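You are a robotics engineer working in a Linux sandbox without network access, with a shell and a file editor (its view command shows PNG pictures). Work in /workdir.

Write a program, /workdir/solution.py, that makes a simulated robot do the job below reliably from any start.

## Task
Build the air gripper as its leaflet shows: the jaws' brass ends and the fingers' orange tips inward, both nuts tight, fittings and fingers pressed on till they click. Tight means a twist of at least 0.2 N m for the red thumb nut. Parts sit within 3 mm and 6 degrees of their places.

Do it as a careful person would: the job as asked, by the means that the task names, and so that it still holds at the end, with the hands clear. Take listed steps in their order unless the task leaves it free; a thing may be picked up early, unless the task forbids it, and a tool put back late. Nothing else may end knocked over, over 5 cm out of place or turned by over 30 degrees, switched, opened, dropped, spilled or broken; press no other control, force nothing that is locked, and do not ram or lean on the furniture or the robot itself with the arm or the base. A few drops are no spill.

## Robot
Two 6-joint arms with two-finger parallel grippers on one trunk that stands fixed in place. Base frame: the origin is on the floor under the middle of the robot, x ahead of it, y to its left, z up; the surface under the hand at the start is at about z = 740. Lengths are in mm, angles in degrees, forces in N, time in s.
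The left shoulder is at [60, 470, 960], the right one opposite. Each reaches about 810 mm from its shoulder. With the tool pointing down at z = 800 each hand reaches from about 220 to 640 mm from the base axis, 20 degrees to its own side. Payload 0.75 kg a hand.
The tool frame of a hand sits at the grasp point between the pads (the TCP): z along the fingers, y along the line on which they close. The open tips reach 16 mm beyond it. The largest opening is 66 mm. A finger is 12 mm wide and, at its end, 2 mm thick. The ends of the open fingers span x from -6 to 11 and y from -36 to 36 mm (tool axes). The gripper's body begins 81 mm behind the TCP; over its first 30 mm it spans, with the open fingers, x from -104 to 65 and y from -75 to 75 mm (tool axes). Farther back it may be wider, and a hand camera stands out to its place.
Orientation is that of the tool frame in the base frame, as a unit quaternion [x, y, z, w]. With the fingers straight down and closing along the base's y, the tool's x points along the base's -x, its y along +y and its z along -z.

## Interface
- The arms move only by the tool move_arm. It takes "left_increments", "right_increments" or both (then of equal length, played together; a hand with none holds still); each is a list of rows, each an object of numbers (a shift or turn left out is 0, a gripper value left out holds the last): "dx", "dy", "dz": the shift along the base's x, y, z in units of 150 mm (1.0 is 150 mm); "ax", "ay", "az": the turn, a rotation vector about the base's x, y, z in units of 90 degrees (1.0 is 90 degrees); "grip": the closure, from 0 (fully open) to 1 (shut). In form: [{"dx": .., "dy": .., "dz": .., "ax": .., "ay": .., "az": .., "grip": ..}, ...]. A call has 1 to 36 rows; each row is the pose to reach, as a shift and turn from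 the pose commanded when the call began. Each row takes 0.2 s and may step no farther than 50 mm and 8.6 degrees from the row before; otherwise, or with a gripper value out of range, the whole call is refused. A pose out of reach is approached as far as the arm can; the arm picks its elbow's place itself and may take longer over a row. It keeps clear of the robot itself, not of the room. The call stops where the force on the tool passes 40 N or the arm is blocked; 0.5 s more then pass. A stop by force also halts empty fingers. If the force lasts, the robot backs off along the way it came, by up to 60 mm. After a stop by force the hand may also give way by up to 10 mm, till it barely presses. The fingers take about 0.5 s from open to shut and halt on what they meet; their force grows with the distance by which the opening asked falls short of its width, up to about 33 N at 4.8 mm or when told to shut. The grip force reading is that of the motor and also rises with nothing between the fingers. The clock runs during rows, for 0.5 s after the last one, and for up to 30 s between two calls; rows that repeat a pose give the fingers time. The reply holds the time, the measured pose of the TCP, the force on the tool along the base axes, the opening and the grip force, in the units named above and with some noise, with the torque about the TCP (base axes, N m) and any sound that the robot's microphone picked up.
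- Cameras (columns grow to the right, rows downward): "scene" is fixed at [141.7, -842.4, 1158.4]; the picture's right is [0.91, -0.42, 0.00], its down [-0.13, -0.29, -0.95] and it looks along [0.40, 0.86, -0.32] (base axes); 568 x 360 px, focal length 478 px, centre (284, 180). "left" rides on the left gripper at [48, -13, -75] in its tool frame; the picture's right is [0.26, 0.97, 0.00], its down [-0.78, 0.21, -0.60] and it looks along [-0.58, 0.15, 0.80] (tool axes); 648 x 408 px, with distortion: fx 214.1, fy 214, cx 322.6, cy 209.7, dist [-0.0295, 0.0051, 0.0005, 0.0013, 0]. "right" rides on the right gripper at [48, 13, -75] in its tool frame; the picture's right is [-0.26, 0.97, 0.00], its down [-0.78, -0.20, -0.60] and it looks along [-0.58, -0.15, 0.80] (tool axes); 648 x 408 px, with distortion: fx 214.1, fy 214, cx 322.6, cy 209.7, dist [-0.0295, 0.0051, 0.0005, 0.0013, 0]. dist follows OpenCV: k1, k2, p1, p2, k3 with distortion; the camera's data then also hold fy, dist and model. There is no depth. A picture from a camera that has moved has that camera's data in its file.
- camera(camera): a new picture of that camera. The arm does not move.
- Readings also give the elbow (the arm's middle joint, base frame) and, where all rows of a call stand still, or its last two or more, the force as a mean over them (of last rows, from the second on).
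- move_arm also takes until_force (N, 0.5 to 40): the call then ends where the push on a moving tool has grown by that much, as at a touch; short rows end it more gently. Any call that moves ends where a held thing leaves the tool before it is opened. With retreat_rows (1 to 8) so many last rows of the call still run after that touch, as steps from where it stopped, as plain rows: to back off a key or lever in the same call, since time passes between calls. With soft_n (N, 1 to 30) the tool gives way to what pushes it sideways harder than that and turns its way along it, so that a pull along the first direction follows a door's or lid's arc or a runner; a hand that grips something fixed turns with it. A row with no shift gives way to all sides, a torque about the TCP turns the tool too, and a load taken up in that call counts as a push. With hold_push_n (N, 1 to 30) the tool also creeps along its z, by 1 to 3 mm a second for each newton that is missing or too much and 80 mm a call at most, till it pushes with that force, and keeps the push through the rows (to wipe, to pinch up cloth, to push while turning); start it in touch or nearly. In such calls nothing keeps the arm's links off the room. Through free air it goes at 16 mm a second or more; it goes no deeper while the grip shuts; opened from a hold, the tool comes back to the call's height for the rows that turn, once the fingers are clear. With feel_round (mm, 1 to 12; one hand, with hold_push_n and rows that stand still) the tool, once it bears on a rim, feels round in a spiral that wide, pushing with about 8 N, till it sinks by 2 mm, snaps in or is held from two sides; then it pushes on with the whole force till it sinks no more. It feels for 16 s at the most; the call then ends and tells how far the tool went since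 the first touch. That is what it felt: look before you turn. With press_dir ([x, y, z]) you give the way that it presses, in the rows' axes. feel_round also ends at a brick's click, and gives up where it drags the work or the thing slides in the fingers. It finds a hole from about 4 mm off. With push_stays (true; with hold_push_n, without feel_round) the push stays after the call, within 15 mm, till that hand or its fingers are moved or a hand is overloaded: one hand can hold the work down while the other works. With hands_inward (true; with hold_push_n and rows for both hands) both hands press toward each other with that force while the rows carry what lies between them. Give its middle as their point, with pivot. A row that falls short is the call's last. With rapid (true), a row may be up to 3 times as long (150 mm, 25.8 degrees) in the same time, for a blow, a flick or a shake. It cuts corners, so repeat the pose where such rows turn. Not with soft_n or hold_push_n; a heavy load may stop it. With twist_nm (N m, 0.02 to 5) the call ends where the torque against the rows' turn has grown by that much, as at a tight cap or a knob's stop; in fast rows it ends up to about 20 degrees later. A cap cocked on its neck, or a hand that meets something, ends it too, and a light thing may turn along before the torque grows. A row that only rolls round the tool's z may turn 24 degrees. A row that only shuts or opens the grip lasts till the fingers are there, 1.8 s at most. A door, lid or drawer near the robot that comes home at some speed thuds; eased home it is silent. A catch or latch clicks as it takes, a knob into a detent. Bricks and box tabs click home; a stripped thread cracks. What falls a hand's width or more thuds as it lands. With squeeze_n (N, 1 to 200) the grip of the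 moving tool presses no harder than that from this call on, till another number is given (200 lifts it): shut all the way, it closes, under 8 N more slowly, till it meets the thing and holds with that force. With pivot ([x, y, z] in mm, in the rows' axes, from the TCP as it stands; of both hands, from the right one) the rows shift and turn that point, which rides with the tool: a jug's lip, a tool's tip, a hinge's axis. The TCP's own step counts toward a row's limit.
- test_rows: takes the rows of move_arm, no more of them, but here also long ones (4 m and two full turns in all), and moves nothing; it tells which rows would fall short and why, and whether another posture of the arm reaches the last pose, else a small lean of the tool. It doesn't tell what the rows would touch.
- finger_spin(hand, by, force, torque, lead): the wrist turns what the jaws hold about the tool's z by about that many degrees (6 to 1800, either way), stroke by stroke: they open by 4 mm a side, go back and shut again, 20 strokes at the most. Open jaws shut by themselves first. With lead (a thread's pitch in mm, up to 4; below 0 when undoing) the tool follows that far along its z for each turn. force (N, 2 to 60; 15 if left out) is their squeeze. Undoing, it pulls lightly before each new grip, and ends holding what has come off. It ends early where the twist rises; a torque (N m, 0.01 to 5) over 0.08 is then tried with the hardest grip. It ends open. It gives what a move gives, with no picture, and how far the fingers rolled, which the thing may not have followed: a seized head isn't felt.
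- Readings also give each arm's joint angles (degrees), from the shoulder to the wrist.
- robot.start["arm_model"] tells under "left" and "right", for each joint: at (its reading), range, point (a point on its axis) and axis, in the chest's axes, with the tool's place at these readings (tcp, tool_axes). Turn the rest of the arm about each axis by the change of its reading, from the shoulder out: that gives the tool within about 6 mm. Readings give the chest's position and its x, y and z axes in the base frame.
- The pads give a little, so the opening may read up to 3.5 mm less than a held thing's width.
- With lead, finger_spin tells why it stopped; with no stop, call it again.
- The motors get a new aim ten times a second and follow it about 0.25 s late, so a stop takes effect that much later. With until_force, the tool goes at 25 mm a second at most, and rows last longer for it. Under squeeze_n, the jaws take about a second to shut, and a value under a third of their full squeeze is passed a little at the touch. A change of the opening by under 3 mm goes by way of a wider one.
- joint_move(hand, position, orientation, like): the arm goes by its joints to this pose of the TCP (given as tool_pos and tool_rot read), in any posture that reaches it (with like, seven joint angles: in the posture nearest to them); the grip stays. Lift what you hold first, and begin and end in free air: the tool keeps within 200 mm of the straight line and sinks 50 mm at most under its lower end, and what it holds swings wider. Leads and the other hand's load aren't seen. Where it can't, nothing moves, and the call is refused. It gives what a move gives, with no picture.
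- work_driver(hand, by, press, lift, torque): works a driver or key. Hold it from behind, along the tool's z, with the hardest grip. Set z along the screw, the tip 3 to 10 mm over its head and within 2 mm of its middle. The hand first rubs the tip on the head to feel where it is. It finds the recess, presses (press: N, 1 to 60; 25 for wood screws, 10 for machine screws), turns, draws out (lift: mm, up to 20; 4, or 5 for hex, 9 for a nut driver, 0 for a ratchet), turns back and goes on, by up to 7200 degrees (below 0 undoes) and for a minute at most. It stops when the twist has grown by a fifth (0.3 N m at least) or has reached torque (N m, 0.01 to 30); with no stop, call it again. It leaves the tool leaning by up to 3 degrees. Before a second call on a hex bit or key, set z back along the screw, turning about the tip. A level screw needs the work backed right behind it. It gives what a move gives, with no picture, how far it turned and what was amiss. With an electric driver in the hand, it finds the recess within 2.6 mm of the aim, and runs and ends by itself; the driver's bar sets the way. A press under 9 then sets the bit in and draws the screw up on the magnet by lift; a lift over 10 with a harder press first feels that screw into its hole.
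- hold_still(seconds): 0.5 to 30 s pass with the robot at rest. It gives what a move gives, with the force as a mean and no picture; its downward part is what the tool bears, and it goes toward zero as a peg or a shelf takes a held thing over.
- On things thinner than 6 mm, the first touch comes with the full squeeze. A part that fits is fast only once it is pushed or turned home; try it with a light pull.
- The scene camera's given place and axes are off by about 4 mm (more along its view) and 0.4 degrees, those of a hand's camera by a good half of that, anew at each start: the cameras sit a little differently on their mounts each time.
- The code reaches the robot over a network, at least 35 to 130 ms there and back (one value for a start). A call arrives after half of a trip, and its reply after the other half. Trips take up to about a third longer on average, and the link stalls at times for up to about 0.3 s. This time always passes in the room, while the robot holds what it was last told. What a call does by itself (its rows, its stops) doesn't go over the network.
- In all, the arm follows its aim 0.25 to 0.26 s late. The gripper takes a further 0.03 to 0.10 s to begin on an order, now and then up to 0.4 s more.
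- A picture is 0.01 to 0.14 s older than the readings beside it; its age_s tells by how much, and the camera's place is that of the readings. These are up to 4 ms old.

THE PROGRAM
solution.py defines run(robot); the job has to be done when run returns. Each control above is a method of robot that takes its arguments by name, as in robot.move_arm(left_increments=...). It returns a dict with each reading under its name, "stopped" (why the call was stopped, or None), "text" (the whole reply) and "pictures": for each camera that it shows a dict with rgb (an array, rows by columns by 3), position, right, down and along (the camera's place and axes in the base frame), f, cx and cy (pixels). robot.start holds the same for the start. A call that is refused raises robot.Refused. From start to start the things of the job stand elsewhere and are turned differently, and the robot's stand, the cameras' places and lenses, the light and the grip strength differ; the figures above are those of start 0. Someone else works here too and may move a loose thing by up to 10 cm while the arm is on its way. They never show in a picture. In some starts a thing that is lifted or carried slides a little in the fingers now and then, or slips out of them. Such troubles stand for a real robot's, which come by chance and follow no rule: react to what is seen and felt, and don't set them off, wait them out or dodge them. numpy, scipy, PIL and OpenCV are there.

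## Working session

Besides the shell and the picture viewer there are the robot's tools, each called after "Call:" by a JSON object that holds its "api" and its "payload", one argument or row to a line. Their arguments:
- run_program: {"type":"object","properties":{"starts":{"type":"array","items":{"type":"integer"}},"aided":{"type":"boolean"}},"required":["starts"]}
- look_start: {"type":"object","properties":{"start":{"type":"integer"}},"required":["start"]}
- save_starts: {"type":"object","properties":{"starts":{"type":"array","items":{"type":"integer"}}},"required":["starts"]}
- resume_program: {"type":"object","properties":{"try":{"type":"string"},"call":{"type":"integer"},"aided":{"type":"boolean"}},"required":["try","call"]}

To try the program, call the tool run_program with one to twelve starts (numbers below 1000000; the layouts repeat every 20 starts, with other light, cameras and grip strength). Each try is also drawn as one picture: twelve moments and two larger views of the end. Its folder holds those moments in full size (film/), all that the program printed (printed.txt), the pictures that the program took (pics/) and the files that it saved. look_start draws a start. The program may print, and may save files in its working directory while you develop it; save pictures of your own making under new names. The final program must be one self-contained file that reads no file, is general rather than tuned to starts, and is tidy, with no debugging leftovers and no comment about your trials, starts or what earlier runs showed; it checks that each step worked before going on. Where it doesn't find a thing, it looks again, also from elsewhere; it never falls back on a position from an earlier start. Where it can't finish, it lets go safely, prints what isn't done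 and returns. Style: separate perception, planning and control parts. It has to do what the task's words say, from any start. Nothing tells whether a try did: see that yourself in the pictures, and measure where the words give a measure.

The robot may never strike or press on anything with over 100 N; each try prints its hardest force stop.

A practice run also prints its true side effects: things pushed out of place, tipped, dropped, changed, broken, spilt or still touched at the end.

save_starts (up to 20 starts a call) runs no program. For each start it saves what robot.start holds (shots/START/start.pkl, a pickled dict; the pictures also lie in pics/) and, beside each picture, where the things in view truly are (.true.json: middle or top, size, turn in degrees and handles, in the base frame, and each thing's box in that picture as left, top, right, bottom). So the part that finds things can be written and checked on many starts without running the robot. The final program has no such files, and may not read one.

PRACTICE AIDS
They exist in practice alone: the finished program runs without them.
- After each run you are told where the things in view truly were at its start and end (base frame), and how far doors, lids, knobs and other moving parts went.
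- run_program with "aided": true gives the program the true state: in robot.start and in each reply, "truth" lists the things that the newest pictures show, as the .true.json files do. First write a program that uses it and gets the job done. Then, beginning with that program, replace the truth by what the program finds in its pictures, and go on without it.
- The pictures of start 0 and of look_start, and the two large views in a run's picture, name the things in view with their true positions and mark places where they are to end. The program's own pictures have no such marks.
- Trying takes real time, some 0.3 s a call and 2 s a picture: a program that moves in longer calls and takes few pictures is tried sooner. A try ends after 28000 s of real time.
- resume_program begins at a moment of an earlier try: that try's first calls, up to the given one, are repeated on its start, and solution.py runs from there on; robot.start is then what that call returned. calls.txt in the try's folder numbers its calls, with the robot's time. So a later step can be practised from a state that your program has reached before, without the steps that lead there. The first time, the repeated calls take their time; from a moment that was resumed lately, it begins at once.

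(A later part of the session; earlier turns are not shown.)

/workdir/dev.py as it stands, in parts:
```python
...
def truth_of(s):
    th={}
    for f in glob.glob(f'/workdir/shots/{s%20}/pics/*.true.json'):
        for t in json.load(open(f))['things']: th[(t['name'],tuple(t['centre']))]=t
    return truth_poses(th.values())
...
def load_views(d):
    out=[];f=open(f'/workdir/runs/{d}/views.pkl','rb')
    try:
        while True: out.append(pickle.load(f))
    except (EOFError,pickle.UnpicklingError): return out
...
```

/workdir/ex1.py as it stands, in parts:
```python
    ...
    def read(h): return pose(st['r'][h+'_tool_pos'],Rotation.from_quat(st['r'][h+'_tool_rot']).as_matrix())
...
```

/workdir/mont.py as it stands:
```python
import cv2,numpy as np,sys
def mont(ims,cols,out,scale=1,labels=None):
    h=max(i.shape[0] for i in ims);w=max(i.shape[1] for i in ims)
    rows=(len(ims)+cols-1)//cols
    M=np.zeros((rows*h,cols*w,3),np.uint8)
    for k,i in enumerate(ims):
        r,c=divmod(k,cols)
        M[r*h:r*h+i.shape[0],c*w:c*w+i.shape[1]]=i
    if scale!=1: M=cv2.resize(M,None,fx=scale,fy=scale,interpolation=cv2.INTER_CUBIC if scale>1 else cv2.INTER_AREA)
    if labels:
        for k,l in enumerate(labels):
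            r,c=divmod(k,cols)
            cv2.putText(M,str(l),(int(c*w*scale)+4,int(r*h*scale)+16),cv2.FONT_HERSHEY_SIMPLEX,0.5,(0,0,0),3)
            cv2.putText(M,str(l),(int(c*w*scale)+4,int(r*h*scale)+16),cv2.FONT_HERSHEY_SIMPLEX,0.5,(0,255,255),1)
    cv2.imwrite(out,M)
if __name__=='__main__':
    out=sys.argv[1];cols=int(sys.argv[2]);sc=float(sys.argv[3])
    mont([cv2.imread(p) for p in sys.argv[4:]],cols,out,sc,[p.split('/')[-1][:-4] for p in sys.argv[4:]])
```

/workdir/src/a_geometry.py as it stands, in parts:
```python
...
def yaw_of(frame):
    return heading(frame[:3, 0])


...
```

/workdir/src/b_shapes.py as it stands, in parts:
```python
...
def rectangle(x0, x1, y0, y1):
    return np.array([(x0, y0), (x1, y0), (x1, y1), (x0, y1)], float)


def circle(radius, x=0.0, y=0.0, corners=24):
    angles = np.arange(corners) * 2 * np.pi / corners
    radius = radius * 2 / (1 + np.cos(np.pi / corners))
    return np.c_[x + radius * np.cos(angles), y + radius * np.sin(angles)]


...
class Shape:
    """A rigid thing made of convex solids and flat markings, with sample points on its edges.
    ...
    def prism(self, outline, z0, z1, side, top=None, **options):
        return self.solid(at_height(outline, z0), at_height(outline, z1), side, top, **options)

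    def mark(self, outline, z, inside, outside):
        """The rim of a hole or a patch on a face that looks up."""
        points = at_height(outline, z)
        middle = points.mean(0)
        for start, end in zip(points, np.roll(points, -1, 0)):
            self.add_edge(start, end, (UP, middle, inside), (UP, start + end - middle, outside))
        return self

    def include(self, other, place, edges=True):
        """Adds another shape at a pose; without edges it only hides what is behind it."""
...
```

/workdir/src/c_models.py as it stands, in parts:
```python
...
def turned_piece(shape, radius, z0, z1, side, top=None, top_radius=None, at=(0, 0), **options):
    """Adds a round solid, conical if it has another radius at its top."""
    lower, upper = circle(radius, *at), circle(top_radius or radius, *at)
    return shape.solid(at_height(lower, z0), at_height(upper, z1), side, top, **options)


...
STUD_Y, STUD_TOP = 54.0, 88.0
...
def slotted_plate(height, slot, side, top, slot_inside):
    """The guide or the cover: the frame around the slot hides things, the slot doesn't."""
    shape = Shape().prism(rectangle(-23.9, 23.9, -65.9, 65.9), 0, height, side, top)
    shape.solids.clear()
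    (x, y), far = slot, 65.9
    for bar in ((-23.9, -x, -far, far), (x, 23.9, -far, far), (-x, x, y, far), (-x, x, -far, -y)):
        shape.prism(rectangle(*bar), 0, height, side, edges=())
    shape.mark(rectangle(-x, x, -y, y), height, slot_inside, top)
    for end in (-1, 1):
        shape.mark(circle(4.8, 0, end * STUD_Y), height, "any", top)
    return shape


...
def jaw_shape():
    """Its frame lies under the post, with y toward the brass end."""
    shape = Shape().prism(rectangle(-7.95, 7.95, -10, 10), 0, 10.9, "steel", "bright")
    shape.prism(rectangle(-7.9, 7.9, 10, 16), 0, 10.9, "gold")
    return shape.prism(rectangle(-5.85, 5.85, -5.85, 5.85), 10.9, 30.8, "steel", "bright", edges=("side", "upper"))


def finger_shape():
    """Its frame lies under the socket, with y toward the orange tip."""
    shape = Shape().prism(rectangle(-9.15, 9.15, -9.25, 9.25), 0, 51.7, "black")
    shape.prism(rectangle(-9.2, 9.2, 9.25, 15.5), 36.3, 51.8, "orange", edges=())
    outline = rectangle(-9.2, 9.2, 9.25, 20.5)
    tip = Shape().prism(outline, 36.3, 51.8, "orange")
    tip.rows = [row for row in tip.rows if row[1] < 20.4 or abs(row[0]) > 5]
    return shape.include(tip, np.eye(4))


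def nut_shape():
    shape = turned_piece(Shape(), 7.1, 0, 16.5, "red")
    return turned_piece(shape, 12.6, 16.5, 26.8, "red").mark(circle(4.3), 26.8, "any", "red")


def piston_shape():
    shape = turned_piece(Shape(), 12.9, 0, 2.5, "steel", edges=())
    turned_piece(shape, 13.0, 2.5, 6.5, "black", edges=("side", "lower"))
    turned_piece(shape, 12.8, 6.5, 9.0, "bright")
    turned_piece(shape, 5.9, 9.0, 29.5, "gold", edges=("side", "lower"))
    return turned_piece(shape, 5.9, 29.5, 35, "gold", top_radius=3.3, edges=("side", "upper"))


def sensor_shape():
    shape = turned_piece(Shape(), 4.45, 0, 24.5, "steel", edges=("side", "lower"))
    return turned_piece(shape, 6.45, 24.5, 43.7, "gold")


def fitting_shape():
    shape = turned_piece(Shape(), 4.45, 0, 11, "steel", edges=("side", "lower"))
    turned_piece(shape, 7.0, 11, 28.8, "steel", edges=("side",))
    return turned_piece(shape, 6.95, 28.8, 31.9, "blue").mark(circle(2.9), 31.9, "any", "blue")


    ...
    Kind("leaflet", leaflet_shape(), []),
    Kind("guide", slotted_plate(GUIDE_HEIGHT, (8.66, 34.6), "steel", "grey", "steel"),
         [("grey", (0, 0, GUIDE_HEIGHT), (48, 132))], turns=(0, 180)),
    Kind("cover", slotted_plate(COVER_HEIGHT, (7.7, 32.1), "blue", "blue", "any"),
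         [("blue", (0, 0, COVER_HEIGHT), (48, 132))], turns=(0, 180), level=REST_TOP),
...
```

```bash
cd /workdir; python3 - <<'E'
p='src/c_models.py';s=open(p).read()
def rep(a,b):
    global s
    assert a in s,a
    s=s.replace(a,b)
rep("rectangle(-23.9, 23.9, -65.9, 65.9), 0, height","rectangle(-24, 24, -66, 66), 0, height")
rep('''    (x, y), far = slot, 65.9
    for bar in ((-23.9, -x, -far, far), (x, 23.9, -far, far), (-x, x, y, far), (-x, x, -far, -y)):''','''    x, y = slot
    for bar in ((-24, -x, -66, 66), (x, 24, -66, 66), (-x, x, y, 66), (-x, x, -66, -y)):''')
rep("circle(4.8, 0, end * STUD_Y)","circle(4.5, 0, end * STUD_Y)")
rep("(8.66, 34.6)","(8.47, 34.45)");rep("(7.7, 32.1)","(6.6, 32.0)")
rep('''    shape = Shape().prism(rectangle(-7.95, 7.95, -10, 10), 0, 10.9, "steel", "bright")
    shape.prism(rectangle(-7.9, 7.9, 10, 16), 0, 10.9, "gold")
    return shape.prism(rectangle(-5.85, 5.85, -5.85, 5.85), 10.9, 30.8, "steel", "bright", edges=("side", "upper"))''','''    shape = Shape().prism(rectangle(-8, 8, -10.05, 9.9), 0, 11, "steel", "bright")
    shape.prism(rectangle(-7.85, 7.85, 9.9, 16), 0, 11, "gold")
    return shape.prism(rectangle(-5.9, 5.9, -5.9, 5.9), 11, 30.6, "steel", "bright", edges=("side", "upper"))''')
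rep('''    shape = Shape().prism(rectangle(-9.15, 9.15, -9.25, 9.25), 0, 51.7, "black")
    shape.prism(rectangle(-9.2, 9.2, 9.25, 15.5), 36.3, 51.8, "orange", edges=())
    outline = rectangle(-9.2, 9.2, 9.25, 20.5)
    tip = Shape().prism(outline, 36.3, 51.8, "orange")
    tip.rows = [row for row in tip.rows if row[1] < 20.4 or abs(row[0]) > 5]
    return shape.include(tip, np.eye(4))''','''    shape = Shape().prism(rectangle(-9.3, 9.3, -9.35, 9.35), 0, 51.6, "black")
    return shape.prism(rectangle(-9.5, 9.5, 9.35, 20.7), 36, 51.8, "orange")''')
rep('''    shape = turned_piece(Shape(), 7.1, 0, 16.5, "red")
    return turned_piece(shape, 12.6, 16.5, 26.8, "red").mark(circle(4.3), 26.8, "any", "red")''','''    shape = turned_piece(Shape(), 7.3, 0, 16.2, "red")
    return turned_piece(shape, 12.6, 16.2, 26.8, "red").mark(circle(4.4), 26.8, "any", "red")''')
rep('''    shape = turned_piece(Shape(), 12.9, 0, 2.5, "steel", edges=())
    turned_piece(shape, 13.0, 2.5, 6.5, "black", edges=("side", "lower"))
    turned_piece(shape, 12.8, 6.5, 9.0, "bright")
    turned_piece(shape, 5.9, 9.0, 29.5, "gold", edges=("side", "lower"))
    return turned_piece(shape, 5.9, 29.5, 35, "gold", top_radius=3.3, edges=("side", "upper"))''','''    shape = turned_piece(Shape(), 12.7, 0, 7.8, "black", edges=())
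    turned_piece(shape, 12.95, 7.8, 10.7, "bright", rounded=True)
    turned_piece(shape, 5.85, 10.7, 29.5, "gold", edges=("side", "lower"))
    return turned_piece(shape, 5.85, 29.5, 34.7, "gold", top_radius=3.45, edges=("side", "upper"))''')
rep('''    shape = turned_piece(Shape(), 4.45, 0, 24.5, "steel", edges=("side", "lower"))
    return turned_piece(shape, 6.45, 24.5, 43.7, "gold")''','''    shape = turned_piece(Shape(), 4.0, 0, 24.5, "steel", edges=("side", "lower"))
    return turned_piece(shape, 6.5, 24.5, 43.4, "gold")''')
rep('''    shape = turned_piece(Shape(), 4.45, 0, 11, "steel", edges=("side", "lower"))
    turned_piece(shape, 7.0, 11, 28.8, "steel", edges=("side",))
    return turned_piece(shape, 6.95, 28.8, 31.9, "blue").mark(circle(2.9), 31.9, "any", "blue")''','''    shape = turned_piece(Shape(), 4.0, 0, 11, "steel", edges=("side", "lower"))
    turned_piece(shape, 6.8, 11, 28.5, "steel", edges=("side",))
    return turned_piece(shape, 7.05, 28.5, 31.8, "blue").mark(circle(3.0), 31.8, "any", "blue")''')
open(p,'w').write(s)
E
cat t4.py; time python3 t4.py 2>&1 | cut -c1-330 | tail -40
```

```text
from dev import *
def world_of(s):
    st=pickle.load(open(f'shots/{s}/start.pkl','rb'));W=World(st);tr=truth_of(s)
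    for n,T in tr+[('body',upright(525,-120,740)),('leaflet',upright(718,-105,740))]:
        t=[t for t in W.all(n) if not t.known][0];t.place.value=T;t.known=True
    return W
def lean_of(p): return f"{p.side[0]}{p.lean}/{p.cost:.0f}"
if __name__=='__main__':
  for s in map(int,sys.argv[1:]):
    W=world_of(s);P=Planner(W);out=[];t0=time.time()
    for seat in seats_in_order(W.one('body')):
        c=[t for t in W.all(seat.name) if t.known and not t.seat]
        if not c: out.append(seat.name+' unknown');seat.part=W.one('body');continue
        t=c[0];txt=seat.name[:3]+':'
        for k in range(3):
            p=P.next_move(t,seat);t.staged=True
            if not p: txt+='FAIL';t.place.value=seat.pose;break
            txt+=lean_of(p)+('' if p.seat else '>');t.place.value=p.end
            if p.seat: break
        t.seat=seat;seat.part=t;out.append(txt)
    print(s,' '.join(out),round(time.time()-t0))
real	0m3.169s
user	0m1.454s
sys	0m0.308s
```

```bash
cd /workdir; (python3 t4.py 0 1 2 3 4 5 6 7 8 9 > /tmp/a.txt &  python3 t4.py 10 11 12 13 14 15 16 17 18 19 > /tmp/b.txt; wait; cat /tmp/a.txt /tmp/b.txt) | cut -c1-300; python3 - <<'E'
exec(open('/workdir/dev.py').read())
for s in range(20):
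    print(s,' '.join(f"{n[:3]}({T[0,3]:.0f},{T[1,3]:.0f},{yaw_of(T):.0f})" for n,T in sorted(truth_of(s),key=lambda a:a[0]) if n in('finger','jaw','guide','cover','board')))
E
```

```text
0 fit:r24/32 fit:l5/6>r0/1 sen:l5/6>r20/36 sen:l5/6>r0/2 pis:l5/7>r4/13 gui:r4/17 jaw:r12/30 jaw:r0/5 cov:r4/20 nut:r16/17 nut:r28/36 fin:r10/15>r12/30 fin:r10/11>r0/13 7
1 fit:r24/36 fit:l5/6>r0/1 sen:l5/6>r20/36 sen:l5/6>r0/2 pis:l5/7>r4/13 gui:r4/18 jaw:r-20/74>r-12/27 jaw:r0/5 cov:r4/20 nut:r12/13 nut:r20/21 fin:r30/44>r12/26 fin:FAIL 7
2 fit:r8/12 fit:r24/34 sen:r20/34 sen:l5/5>r0/2 pis:l5/6>r4/13 gui:r4/16 jaw:r25/53>r8/22 jaw:r0/6 cov:r4/19 nut:r4/4 nut:r20/21 fin:r5/8>r12/29 fin:r4/13 7
3 fit:r24/38 fit:l5/6>r0/1 sen:l5/6>r20/36 sen:l5/6>r0/2 pis:l5/7>r4/13 gui:r4/18 jaw:r30/60>r12/21 jaw:r8/11 cov:r4/20 nut:r12/13 nut:r20/21 fin:r20/33>r12/30 fin:r15/26>r4/13 7
4 fit:r0/2 fit:r12/14 sen:r20/35 sen:r16/21 pis:l5/13>r4/13 gui:r4/18 jaw:r12/18 jaw:r4/12 cov:r4/19 nut:r0/0 nut:r16/17 fin:r-40/82>r16/28 fin:r4/12 7
5 fit:l5/5>r0/1 fit:l5/5>r0/1 sen:l5/6>r20/36 sen:l5/6>r0/2 pis:l15/24>r4/13 gui:r4/16 jaw:r12/17 jaw:r0/6 cov:r4/19 nut:l5/6>r0/0 nut:l5/7>r16/17 fin:r25/39>r-16/28 fin:r25/38>r4/10 8
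6 fit:r16/22 fit:l5/6>r0/1 sen:r28/36 sen:l5/6>r0/2 pis:l5/7>r4/13 gui:r4/18 jaw:r25/40>r8/22 jaw:r12/18 cov:r4/18 nut:r8/10 nut:r24/25 fin:r20/36>r12/30 fin:r10/11>r4/13 7
7 fit:r24/35 fit:l5/6>r0/1 sen:l5/6>r20/36 sen:l5/5>r0/2 pis:l5/6>r4/13 gui:r4/17 jaw:r12/37 jaw:r25/55>r0/8 cov:r4/20 nut:r16/17 nut:r28/33 fin:r25/57>r-16/28 fin:r25/43>r4/10 9
8 fit:r20/27 fit:r24/32 sen:l5/6>r20/36 sen:l5/6>r0/2 pis:l5/6>r4/13 gui:r4/17 jaw:r12/18 jaw:r0/5 cov:r4/18 nut:r4/5 nut:r16/17 fin:r0/2>r-8/39 fin:r20/30>r4/13 10
9 fit:l5/6>r0/1 fit:l5/5>r0/1 sen:l5/5>r20/36 sen:l5/6>r0/2 pis:l15/22>r4/13 gui:r4/18 jaw:r30/67>r12/21 jaw:r0/4 cov:r4/20 nut:r24/25 nut:l10/11>r16/17 fin:FAIL fin:r4/14 8
10 fit:r12/15 fit:r20/26 sen:r28/36 sen:l10/15>r0/2 pis:l15/20>r4/13 gui:r4/17 jaw:r12/17 jaw:r0/4 cov:r4/18 nut:r0/0 nut:r16/17 fin:r35/55>r-16/28 fin:r15/20>r0/13 7
11 fit:l5/6>r0/1 fit:l5/6>r0/1 sen:l5/6>r20/36 sen:l5/6>r0/2 pis:l5/6>r4/13 gui:r4/18 jaw:r16/24 jaw:r0/5 cov:r4/19 nut:l5/5>r0/0 nut:l10/11>r16/17 fin:r5/6>r12/30 fin:r0/16 8
12 fit:l5/6>r0/1 fit:l15/16>r0/1 sen:l5/5>r20/36 sen:l5/6>r0/2 pis:l25/37>r4/13 gui:r4/18 jaw:r12/17 jaw:r0/10 cov:r4/20 nut:r20/20 nut:r28/40 fin:r10/11>r12/30 fin:r4/13 7
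13 fit:r12/19 fit:r24/38 sen:r28/36 sen:l5/6>r0/2 pis:l5/12>r4/13 gui:r4/16 jaw:r12/18 jaw:r0/5 cov:r4/20 nut:r4/5 nut:r16/18 fin:r15/47>r12/30 fin:r15/21>r4/13 7
14 fit:r24/34 fit:l5/6>r0/1 sen:l5/6>r20/36 sen:l5/6>r0/2 pis:l5/6>r4/13 gui:r4/15 jaw:r-30/60>r-12/27 jaw:r4/9 cov:r4/18 nut:r16/19 nut:l5/5>r16/17 fin:r15/29>r12/30 fin:r0/23 8
15 fit:r24/34 fit:l5/5>r0/1 sen:l5/6>r20/36 sen:l5/6>r0/2 pis:l5/6>r4/13 gui:r4/18 jaw:r12/18 jaw:r4/9 cov:r4/19 nut:r12/13 nut:r20/23 fin:r-40/65>r16/28 fin:r4/13 8
16 fit:l5/6>r0/1 fit:l5/6>r0/1 sen:l5/6>r20/36 sen:l5/6>r0/2 pis:l20/25>r4/13 gui:r4/17 jaw:r-30/50>r-12/27 jaw:r8/12 cov:r4/19 nut:r28/29 nut:l10/10>r16/17 fin:r10/17>r12/30 fin:r4/13 9
17 fit:l5/6>r0/1 fit:l5/6>r0/1 sen:l5/5>r20/36 sen:l5/6>r0/2 pis:l5/7>r4/13 gui:r4/18 jaw:r20/32 jaw:r4/8 cov:r4/19 nut:r16/21 nut:l5/5>r16/17 fin:r-25/42>r12/26 fin:r20/28>r4/13 9
18 fit:r8/14 fit:r24/33 sen:r20/35 sen:l10/11>r0/2 pis:l5/6>r4/13 gui:r4/16 jaw:r12/17 jaw:r4/7 cov:r4/20 nut:r0/1 nut:r16/17 fin:r20/32>r-16/30 fin:r25/44>r4/10 8
19 fit:l5/6>r0/1 fit:l5/6>r0/1 sen:l5/6>r20/36 sen:l5/6>r0/2 pis:l5/6>r4/13 gui:r4/19 jaw:r8/32 jaw:r50/96>r0/5 cov:r4/20 nut:r16/20 nut:r20/21 fin:r16/29 fin:r4/13 8
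0 boa(479,100,23) cov(494,-328,9) fin(637,-281,5) fin(650,-363,175) gui(401,-202,12) jaw(615,-202,-174) jaw(563,-354,27)
1 boa(427,114,-2) cov(535,-372,6) fin(677,-229,2) fin(743,-330,-176) gui(395,-315,34) jaw(624,-130,-177) jaw(605,-304,24)
2 boa(437,67,33) cov(524,-309,5) fin(601,-264,-14) fin(553,-406,-171) gui(377,-335,-32) jaw(655,-167,-165) jaw(598,-385,-33)
3 boa(416,119,-4) cov(538,-309,18) fin(658,-258,-6) fin(677,-326,-178) gui(378,-220,14) jaw(672,-149,-151) jaw(610,-239,14)
4 boa(406,30,38) cov(543,-308,-9) fin(665,-163,-15) fin(616,-387,-153) gui(348,-252,24) jaw(613,-231,-179) jaw(618,-291,-22)
5 boa(528,139,-20) cov(462,-316,0) fin(648,-213,-7) fin(676,-283,164) gui(349,-275,-20) jaw(586,-294,-174) jaw(606,-375,-32)
6 cov(547,-340,-24) fin(678,-280,3) fin(650,-355,-178) gui(445,-294,10) jaw(669,-206,-159) jaw(631,-267,-10)
7 boa(451,120,21) cov(508,-317,25) fin(655,-156,13) fin(684,-253,174) gui(383,-273,5) jaw(619,-195,172) jaw(655,-207,-31)
8 boa(394,90,-15) cov(462,-309,-18) fin(588,-276,-37) fin(686,-326,179) gui(358,-314,-9) jaw(574,-328,-141) jaw(541,-281,5)
9 boa(509,109,-7) cov(508,-365,12) fin(620,-137,11) fin(571,-262,-175) gui(367,-245,15) jaw(682,-167,-164) jaw(591,-342,10)
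10 boa(415,66,-1) cov(524,-325,-24) fin(695,-230,-1) fin(653,-317,-148) gui(402,-219,12) jaw(608,-252,-167) jaw(604,-343,6)
11 boa(510,144,30) cov(449,-331,-16) fin(620,-307,10) fin(554,-267,161) gui(329,-251,12) jaw(636,-223,-170) jaw(538,-359,32)
12 boa(529,71,-8) cov(507,-358,-1) fin(640,-307,8) fin(624,-403,-176) gui(366,-236,19) jaw(568,-297,-169) jaw(623,-356,29)
13 boa(433,79,15) cov(535,-352,-2) fin(630,-193,-3) fin(647,-252,-153) gui(387,-245,-13) jaw(609,-260,176) jaw(620,-370,-9)
14 boa(461,119,27) cov(545,-309,-23) fin(666,-286,7) fin(633,-365,176) gui(333,-233,-32) jaw(658,-186,158) jaw(620,-308,-15)
15 boa(425,118,2) cov(526,-351,-3) fin(628,-181,-1) fin(586,-407,175) gui(424,-345,6) jaw(607,-255,-137) jaw(636,-374,39)
16 boa(515,114,-16) cov(524,-306,-10) fin(640,-282,1) fin(619,-393,-167) gui(416,-199,7) jaw(628,-129,152) jaw(636,-340,30)
17 boa(464,122,16) cov(565,-341,0) fin(667,-280,-24) fin(691,-359,-176) gui(442,-372,-5) jaw(647,-209,-144) jaw(632,-354,24)
18 boa(434,63,17) cov(538,-348,13) fin(634,-223,-29) fin(695,-305,163) gui(413,-309,-29) jaw(629,-278,-174) jaw(623,-362,24)
19 boa(433,119,-23) cov(492,-370,2) fin(571,-286,9) fin(578,-370,-165) gui(317,-199,42) jaw(532,-240,170) jaw(747,-270,-12)
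```

View /workdir/v/fit_finger.png

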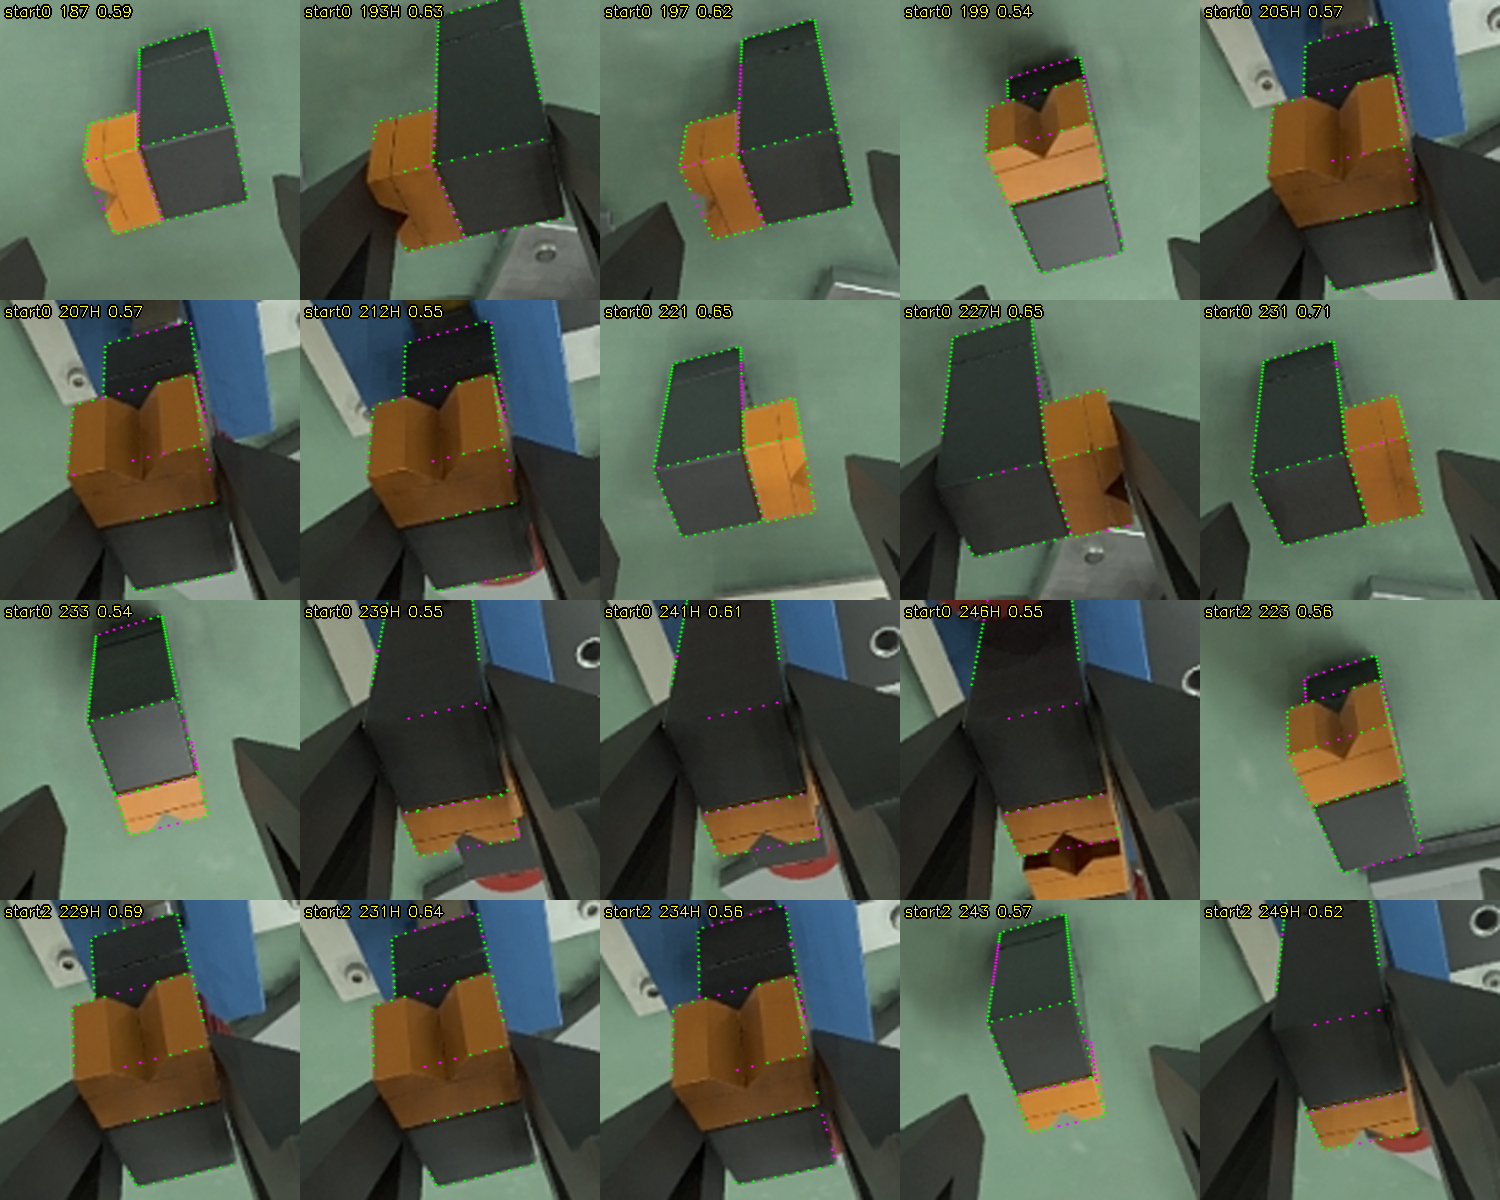

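```bash
cd /workdir; grep "went back\|turned\|!!" runs/014_start4/notes.txt | head -16 | cut -c1-200; grep "went back\|turned\|!!" runs/014_start0/notes.txt | head -12| cut -c1-200; grep "back \[\|turned\|!!" runs/013_start4/notes.txt | head -30| cut -c1-200;  grep "back \[\|turned\|!!" runs/013_start0/notes.txt | tail -22| cut -c1-200; tail -25 runs/014_start4/printed.txt | cut -c1-300; ls runs/014_start4
```

```text
[26 64s] turned 1980 (-54, 839.0) 24.2 [0.1 0.  9.6] [-1.5 -1.  -3.9  2.2 -1.8 -0.3]
[28 72s] went back [  0.5  -1.4 -10.7   0.2  -2.2   0.3] (-54, 839.0)
[31 80s] turned 1676 (7, 838.0) 21.9 [20.3 11.5 -1.4] [ 0.4  1.  10.5 -0.8 -2.2  0.1]
[33 86s] went back [ 1.5 -2.   2.3 -0.1  0.  -0. ] (7, 838.0)
[35 92s] turned 1372 (68, 837.0) 24.7 [10.3  7.   0. ] [-0.   0.9  3.  -0.8 -1.7 -0.7]
[37 100s] went back [-0.6 -0.5  1.2  0.  -0.1 -0.2] (68, 837.0)
[39 106s] turned 1068 (128, 836.0) 24.2 [16.8 11.1  0.1] [-1.  -0.4  1.1 -0.9 -1.3 -0.4]
[41 114s] went back [ 0.1 -0.5  0.9  0.3  0.1 -0. ] (128, 836.0)
[43 119s] turned 764 (-172, 835.0) 24.4 [16.2 11.3  0.2] [-0.6  0.2  0.7 -1.5 -1.5 -0.2]
[45 127s] went back [ 0.9  0.7 -1.8 -0.4 -0.2  0.1] (-172, 835.0)
[47 133s] turned 460 (-113, 834.0) 24.5 [12.3  7.8 -0.2] [ 0.1  1.1 -0.4 -0.7 -1.4 -0.6]
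[49 141s] went back [-1.5  0.8  1.4  0.4  0.3 -0.3] (-113, 834.0)
[51 147s] turned 156 (-53, 833.0) 24.6 [19.7 12.3 -0.3] [-1.3 -0.7  2.  -1.1 -1.9  0.1]
[53 154s] went back [ 0.2 -0.9 -1.1 -0.3 -0.2  0.4] (-53, 833.0)
[54 158s] turned 4 (159, 833.0) 24.5 [-7.5 -3.8  0.7] [-2.  -1.  -0.5  2.  -1.8 -0.7]
[21 46s] turned 2100 (63, 840.0) 24.9 [-14.5 -13.6   6.5] [-0.8 -0.7 -5.5  0.8  1.1 -0.4]
[22 50s] went back [ 0.4 -0.4  1.6 -1.  -1.4 -0.1] (64, 840.0)
[23 52s] turned 2004 (-28, 840.0) 24.2 [-10.9 -11.   -2.2] [ 0.4 -1.6  1.5  2.7 -0.6 -0.2]
[24 56s] went back [-0.3  0.9 -0.  -0.3 -0.3  0.3] (-28, 839.0)
[25 58s] turned 1892 (-146, 839.0) 24.6 [-11.4 -12.1   0.6] [-0.3 -1.5  0.2  3.  -1.  -0.2]
[26 62s] went back [ 0.1 -0.2  0.4  0.2  0.1 -0. ] (-146, 839.0)
[27 65s] turned 1780 (96, 839.0) 24.5 [ -9.4 -10.4  -1. ] [-1.3 -1.1  0.2  3.  -0.6 -0.4]
[28 69s] went back [ 0.5 -0.4 -0.1  0.2  0.1 -0.2] (95, 839.0)
[29 72s] turned 1668 (-23, 838.0) 24.4 [-10.3 -12.7  -0.7] [-1.3 -1.1 -0.4  3.  -0.3  0.1]
[30 75s] went back [ 0.  -0.4  0.  -0.3 -0.3 -0.1] (-23, 838.0)
[31 78s] turned 1556 (-137, 838.0) 24.9 [ -9.9 -10.1   0.6] [-1.1 -1.1  0.3  2.9 -0.9 -0.3]
[32 82s] went back [-0.4  1.1  0.7  0.1  0.5  0.1] (-137, 838.0)
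[30 110s]    !! finger_spin the arm has no room for the strokes fingers rolled: 153.0 strokes: 5
[35 159s]    !! finger_spin the arm has no room for the strokes fingers rolled: 153.0 strokes: 5
[39 205s]    !! finger_spin the grip shut on nothing fingers rolled: 151.0 strokes: 3
[43 244s]    !! finger_spin the grip shut on nothing fingers rolled: 150.0 strokes: 2
[175 380s]    !! finger_spin the jaws are shut, and hold nothing fingers rolled: 0.0 strokes: 0
[27 92s]    !! finger_spin the arm has no room for the strokes fingers rolled: 153.0 strokes: 5
[32 117s]    !! finger_spin the jaws are shut, and hold nothing fingers rolled: 0.0 strokes: 0
[34 121s]    !! finger_spin the jaws are shut, and hold nothing fingers rolled: 0.0 strokes: 0
[35 122s]    !! move_arm stopped in row 6 (right hand): the arm was blocked (hand on something outside); the commanded pose is now the measured one
[50 146s]    !! move_arm stopped in row 4 (right hand): the force on the tool passed its limit at 43 N (the readings are from after the stop); the commanded pose is now the measured one
[57 156s]    !! move_arm stopped in row 7 (right hand): the force on the tool passed its limit at 40 N (the readings are from after the stop); the commanded pose is now the measured one
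[64 166s]    !! move_arm stopped in row 7 (right hand): the force on the tool passed its limit at 40 N (the readings are from after the stop); the commanded pose is now the measured one
[85 210s]    !! move_arm stopped in row 4 (right hand): the force on the tool passed its limit at 40 N (the readings are from after the stop); the commanded pose is now the measured one
[93 223s]    !! move_arm stopped in row 12 (right hand): the force on the tool passed its limit at 40 N (the readings are from after the stop); the commanded pose is now the measured one
[101 234s]    !! move_arm stopped in row 4 (right hand): the force on the tool passed its limit at 40 N (the readings are from after the stop); the commanded pose is now the measured one
[122 280s]    !! move_arm stopped in row 6 (right hand): the force on the tool passed its limit at 42 N (the readings are from after the stop); the commanded pose is now the measured one
[133 343s]    !! finger_spin the force on the tool changed by as much as was asked; the commanded pose is now the measured one fingers rolled: 151.0 strokes: 3
calls.txt
film
film.png
log.pkl
notes.txt
pics
printed.txt
solution.py
views.pkl
```

```bash
cd /workdir; python3 - <<'E'
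exec(open('/workdir/dev.py').read())
for r in ('011_start0','011_start2'):
    seen={}
    for v in load_views(r)[-12:]:
        for t in v['truth']: seen[(t['name'],round(t['centre'][1]/15))]=t
    for k,t in sorted(seen.items()): 
        if t['foot_top_z'][0]>770: print(r,t['name'],t['centre'],t['yaw'],t['foot_top_z'])
print(list(t.keys()))
E
cat start0/pics/000_scene.json | head -c 600; ls start0 start0/pics shots/0/pics; python3 -c "
import json;d=json.load(open('/workdir/shots/0/pics/000_scene.true.json'));print(d.keys());print(json.dumps({k:v for k,v in d.items() if k!='things'})[:1500]);print([t['name'] for t in d['things']])"
```

```text
011_start0 blue cover plate [524.0, -120.0, 816.0] -90.0 [814.0, 819.0]
011_start0 gripper finger [524.0, -139.0, 846.0] -90.0 [820.0, 872.0]
011_start0 gripper finger [524.0, -104.0, 846.0] 90.0 [820.0, 872.0]
011_start0 gripper piston [525.0, -121.0, 795.0] 56.0 [778.0, 813.0]
011_start0 jaw guide [525.0, -121.0, 806.0] -90.0 [798.0, 814.0]
011_start0 red thumb nut [525.0, -174.0, 840.0] -13.0 [826.0, 853.0]
011_start0 red thumb nut [525.0, -66.0, 836.0] -73.0 [822.0, 849.0]
011_start0 sliding jaw [524.0, -142.0, 817.0] -90.0 [802.0, 833.0]
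011_start0 sliding jaw [524.0, -102.0, 817.0] 90.0 [802.0, 833.0]
011_start2 blue cover plate [526.0, -120.0, 816.0] -90.0 [814.0, 819.0]
011_start2 gripper finger [525.0, -138.0, 847.0] -90.0 [821.0, 873.0]
011_start2 gripper finger [525.0, -104.0, 846.0] 89.0 [820.0, 872.0]
011_start2 gripper piston [525.0, -120.0, 795.0] 75.0 [778.0, 813.0]
011_start2 jaw guide [526.0, -120.0, 806.0] -90.0 [798.0, 814.0]
011_start2 red thumb nut [525.0, -174.0, 836.0] -91.0 [822.0, 849.0]
011_start2 red thumb nut [525.0, -66.0, 837.0] -143.0 [823.0, 850.0]
011_start2 sliding jaw [526.0, -141.0, 817.0] -90.0 [802.0, 833.0]
011_start2 sliding jaw [525.0, -101.0, 817.0] 90.0 [802.0, 833.0]
['name', 'centre', 'size', 'yaw', 'tilt', 'foot_top_z']
{"position": [141.7, -842.4, 1158.4], "right": [0.9069, -0.4213, 0.0], "down": [-0.1339, -0.2883, -0.9481], "along": [0.3994, 0.8599, -0.3179], "f": 477.8, "cx": 284.0, "cy": 180.0, "age_s": 0.029}shots/0/pics:
000_left.json
000_left.png
000_left.true.json
000_right.json
000_right.png
000_right.true.json
000_scene.json
000_scene.png
000_scene.true.json

start0:
pics

start0/pics:
000_left.json
000_left.png
000_right.json
000_right.png
000_scene.json
000_scene.png
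dict_keys(['time_s', 'things'])
{"time_s": 0.0}
['gripper piston', 'jaw guide', 'blue cover plate', 'sliding jaw', 'yellow sensor', 'sliding jaw', 'yellow sensor', 'gripper finger', 'air fitting', 'red thumb nut', 'gripper finger', 'air fitting', 'red thumb nut', 'kit board', 'plate rest']
```

View /workdir/runs/011_start0/film.png

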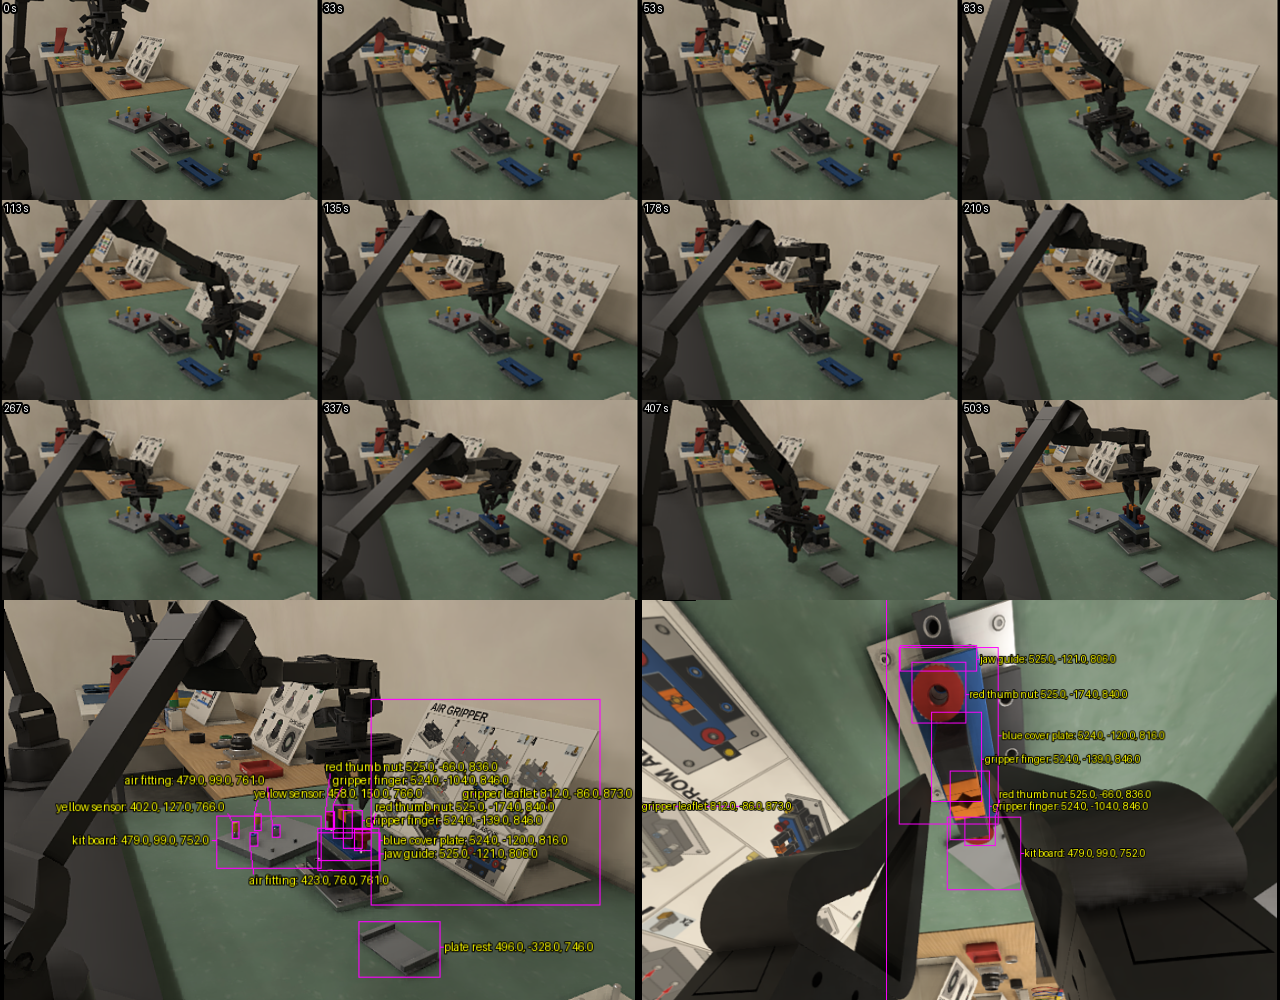

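```bash
cd /workdir; ls runs/011_start0/film; python3 - <<'E'
exec(open('/workdir/dev.py').read())
for r in ('011_start0','011_start2'):
    last=None
    for v in load_views(r):
        j=sorted([(t['centre'][0],t['centre'][1]) for t in v['truth'] if t['name'] in('sliding jaw','gripper piston','jaw guide','blue cover plate') and 776<t['foot_top_z'][0]<815 and abs(t['centre'][0]-525)<3],key=lambda a:a[1])
        if j!=last and len(j)>2: print(r,v['call'],j);last=j
E
```

```text
00_0s.png
01_33s.png
02_53s.png
03_83s.png
04_113s.png
05_135s.png
06_178s.png
07_210s.png
08_267s.png
09_337s.png
10_407s.png
11_503s.png
011_start0 68 [(525.0, -121.0), (525.0, -120.0), (524.0, -100.0)]
011_start0 71 [(525.0, -121.0), (525.0, -120.0), (525.0, -100.0)]
011_start0 98 [(525.0, -141.0), (525.0, -121.0), (525.0, -120.0), (525.0, -100.0)]
011_start0 114 [(525.0, -141.0), (525.0, -121.0), (525.0, -120.0), (525.0, -120.0), (525.0, -100.0)]
011_start0 176 [(525.0, -141.0), (525.0, -121.0), (525.0, -120.0), (525.0, -119.0), (525.0, -100.0)]
011_start0 179 [(525.0, -141.0), (525.0, -121.0), (525.0, -120.0), (526.0, -120.0), (525.0, -101.0)]
011_start0 182 [(525.0, -141.0), (525.0, -120.0), (525.0, -120.0), (524.0, -120.0), (525.0, -101.0)]
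011_start0 185 [(525.0, -141.0), (525.0, -121.0), (525.0, -121.0), (525.0, -120.0), (525.0, -102.0)]
011_start0 212 [(525.0, -142.0), (525.0, -121.0), (525.0, -121.0), (525.0, -120.0), (524.0, -102.0)]
011_start0 219 [(525.0, -141.0), (525.0, -121.0), (525.0, -120.0), (525.0, -120.0), (524.0, -102.0)]
011_start0 241 [(524.0, -142.0), (525.0, -121.0), (525.0, -120.0), (525.0, -120.0), (524.0, -102.0)]
011_start0 253 [(524.0, -142.0), (525.0, -121.0), (525.0, -121.0), (524.0, -120.0), (524.0, -102.0)]
011_start2 89 [(525.0, -120.0), (524.0, -120.0), (525.0, -99.0)]
011_start2 119 [(524.0, -141.0), (525.0, -120.0), (524.0, -120.0), (525.0, -99.0)]
011_start2 136 [(524.0, -141.0), (525.0, -120.0), (524.0, -120.0), (524.0, -120.0), (524.0, -99.0)]
011_start2 174 [(525.0, -139.0), (525.0, -120.0), (525.0, -119.0), (526.0, -119.0), (525.0, -98.0)]
011_start2 177 [(525.0, -139.0), (525.0, -120.0), (525.0, -120.0), (525.0, -119.0), (525.0, -98.0)]
011_start2 212 [(525.0, -139.0), (525.0, -120.0), (525.0, -119.0), (525.0, -119.0), (525.0, -98.0)]
011_start2 218 [(525.0, -139.0), (525.0, -120.0), (525.0, -120.0), (525.0, -120.0), (525.0, -99.0)]
011_start2 221 [(525.0, -140.0), (525.0, -120.0), (525.0, -120.0), (525.0, -120.0), (526.0, -101.0)]
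011_start2 234 [(525.0, -140.0), (525.0, -120.0), (525.0, -120.0), (525.0, -119.0), (525.0, -100.0)]
011_start2 241 [(525.0, -141.0), (525.0, -120.0), (525.0, -120.0), (525.0, -120.0), (525.0, -101.0)]
011_start2 261 [(526.0, -141.0), (525.0, -120.0), (526.0, -120.0), (526.0, -120.0), (525.0, -101.0)]
```

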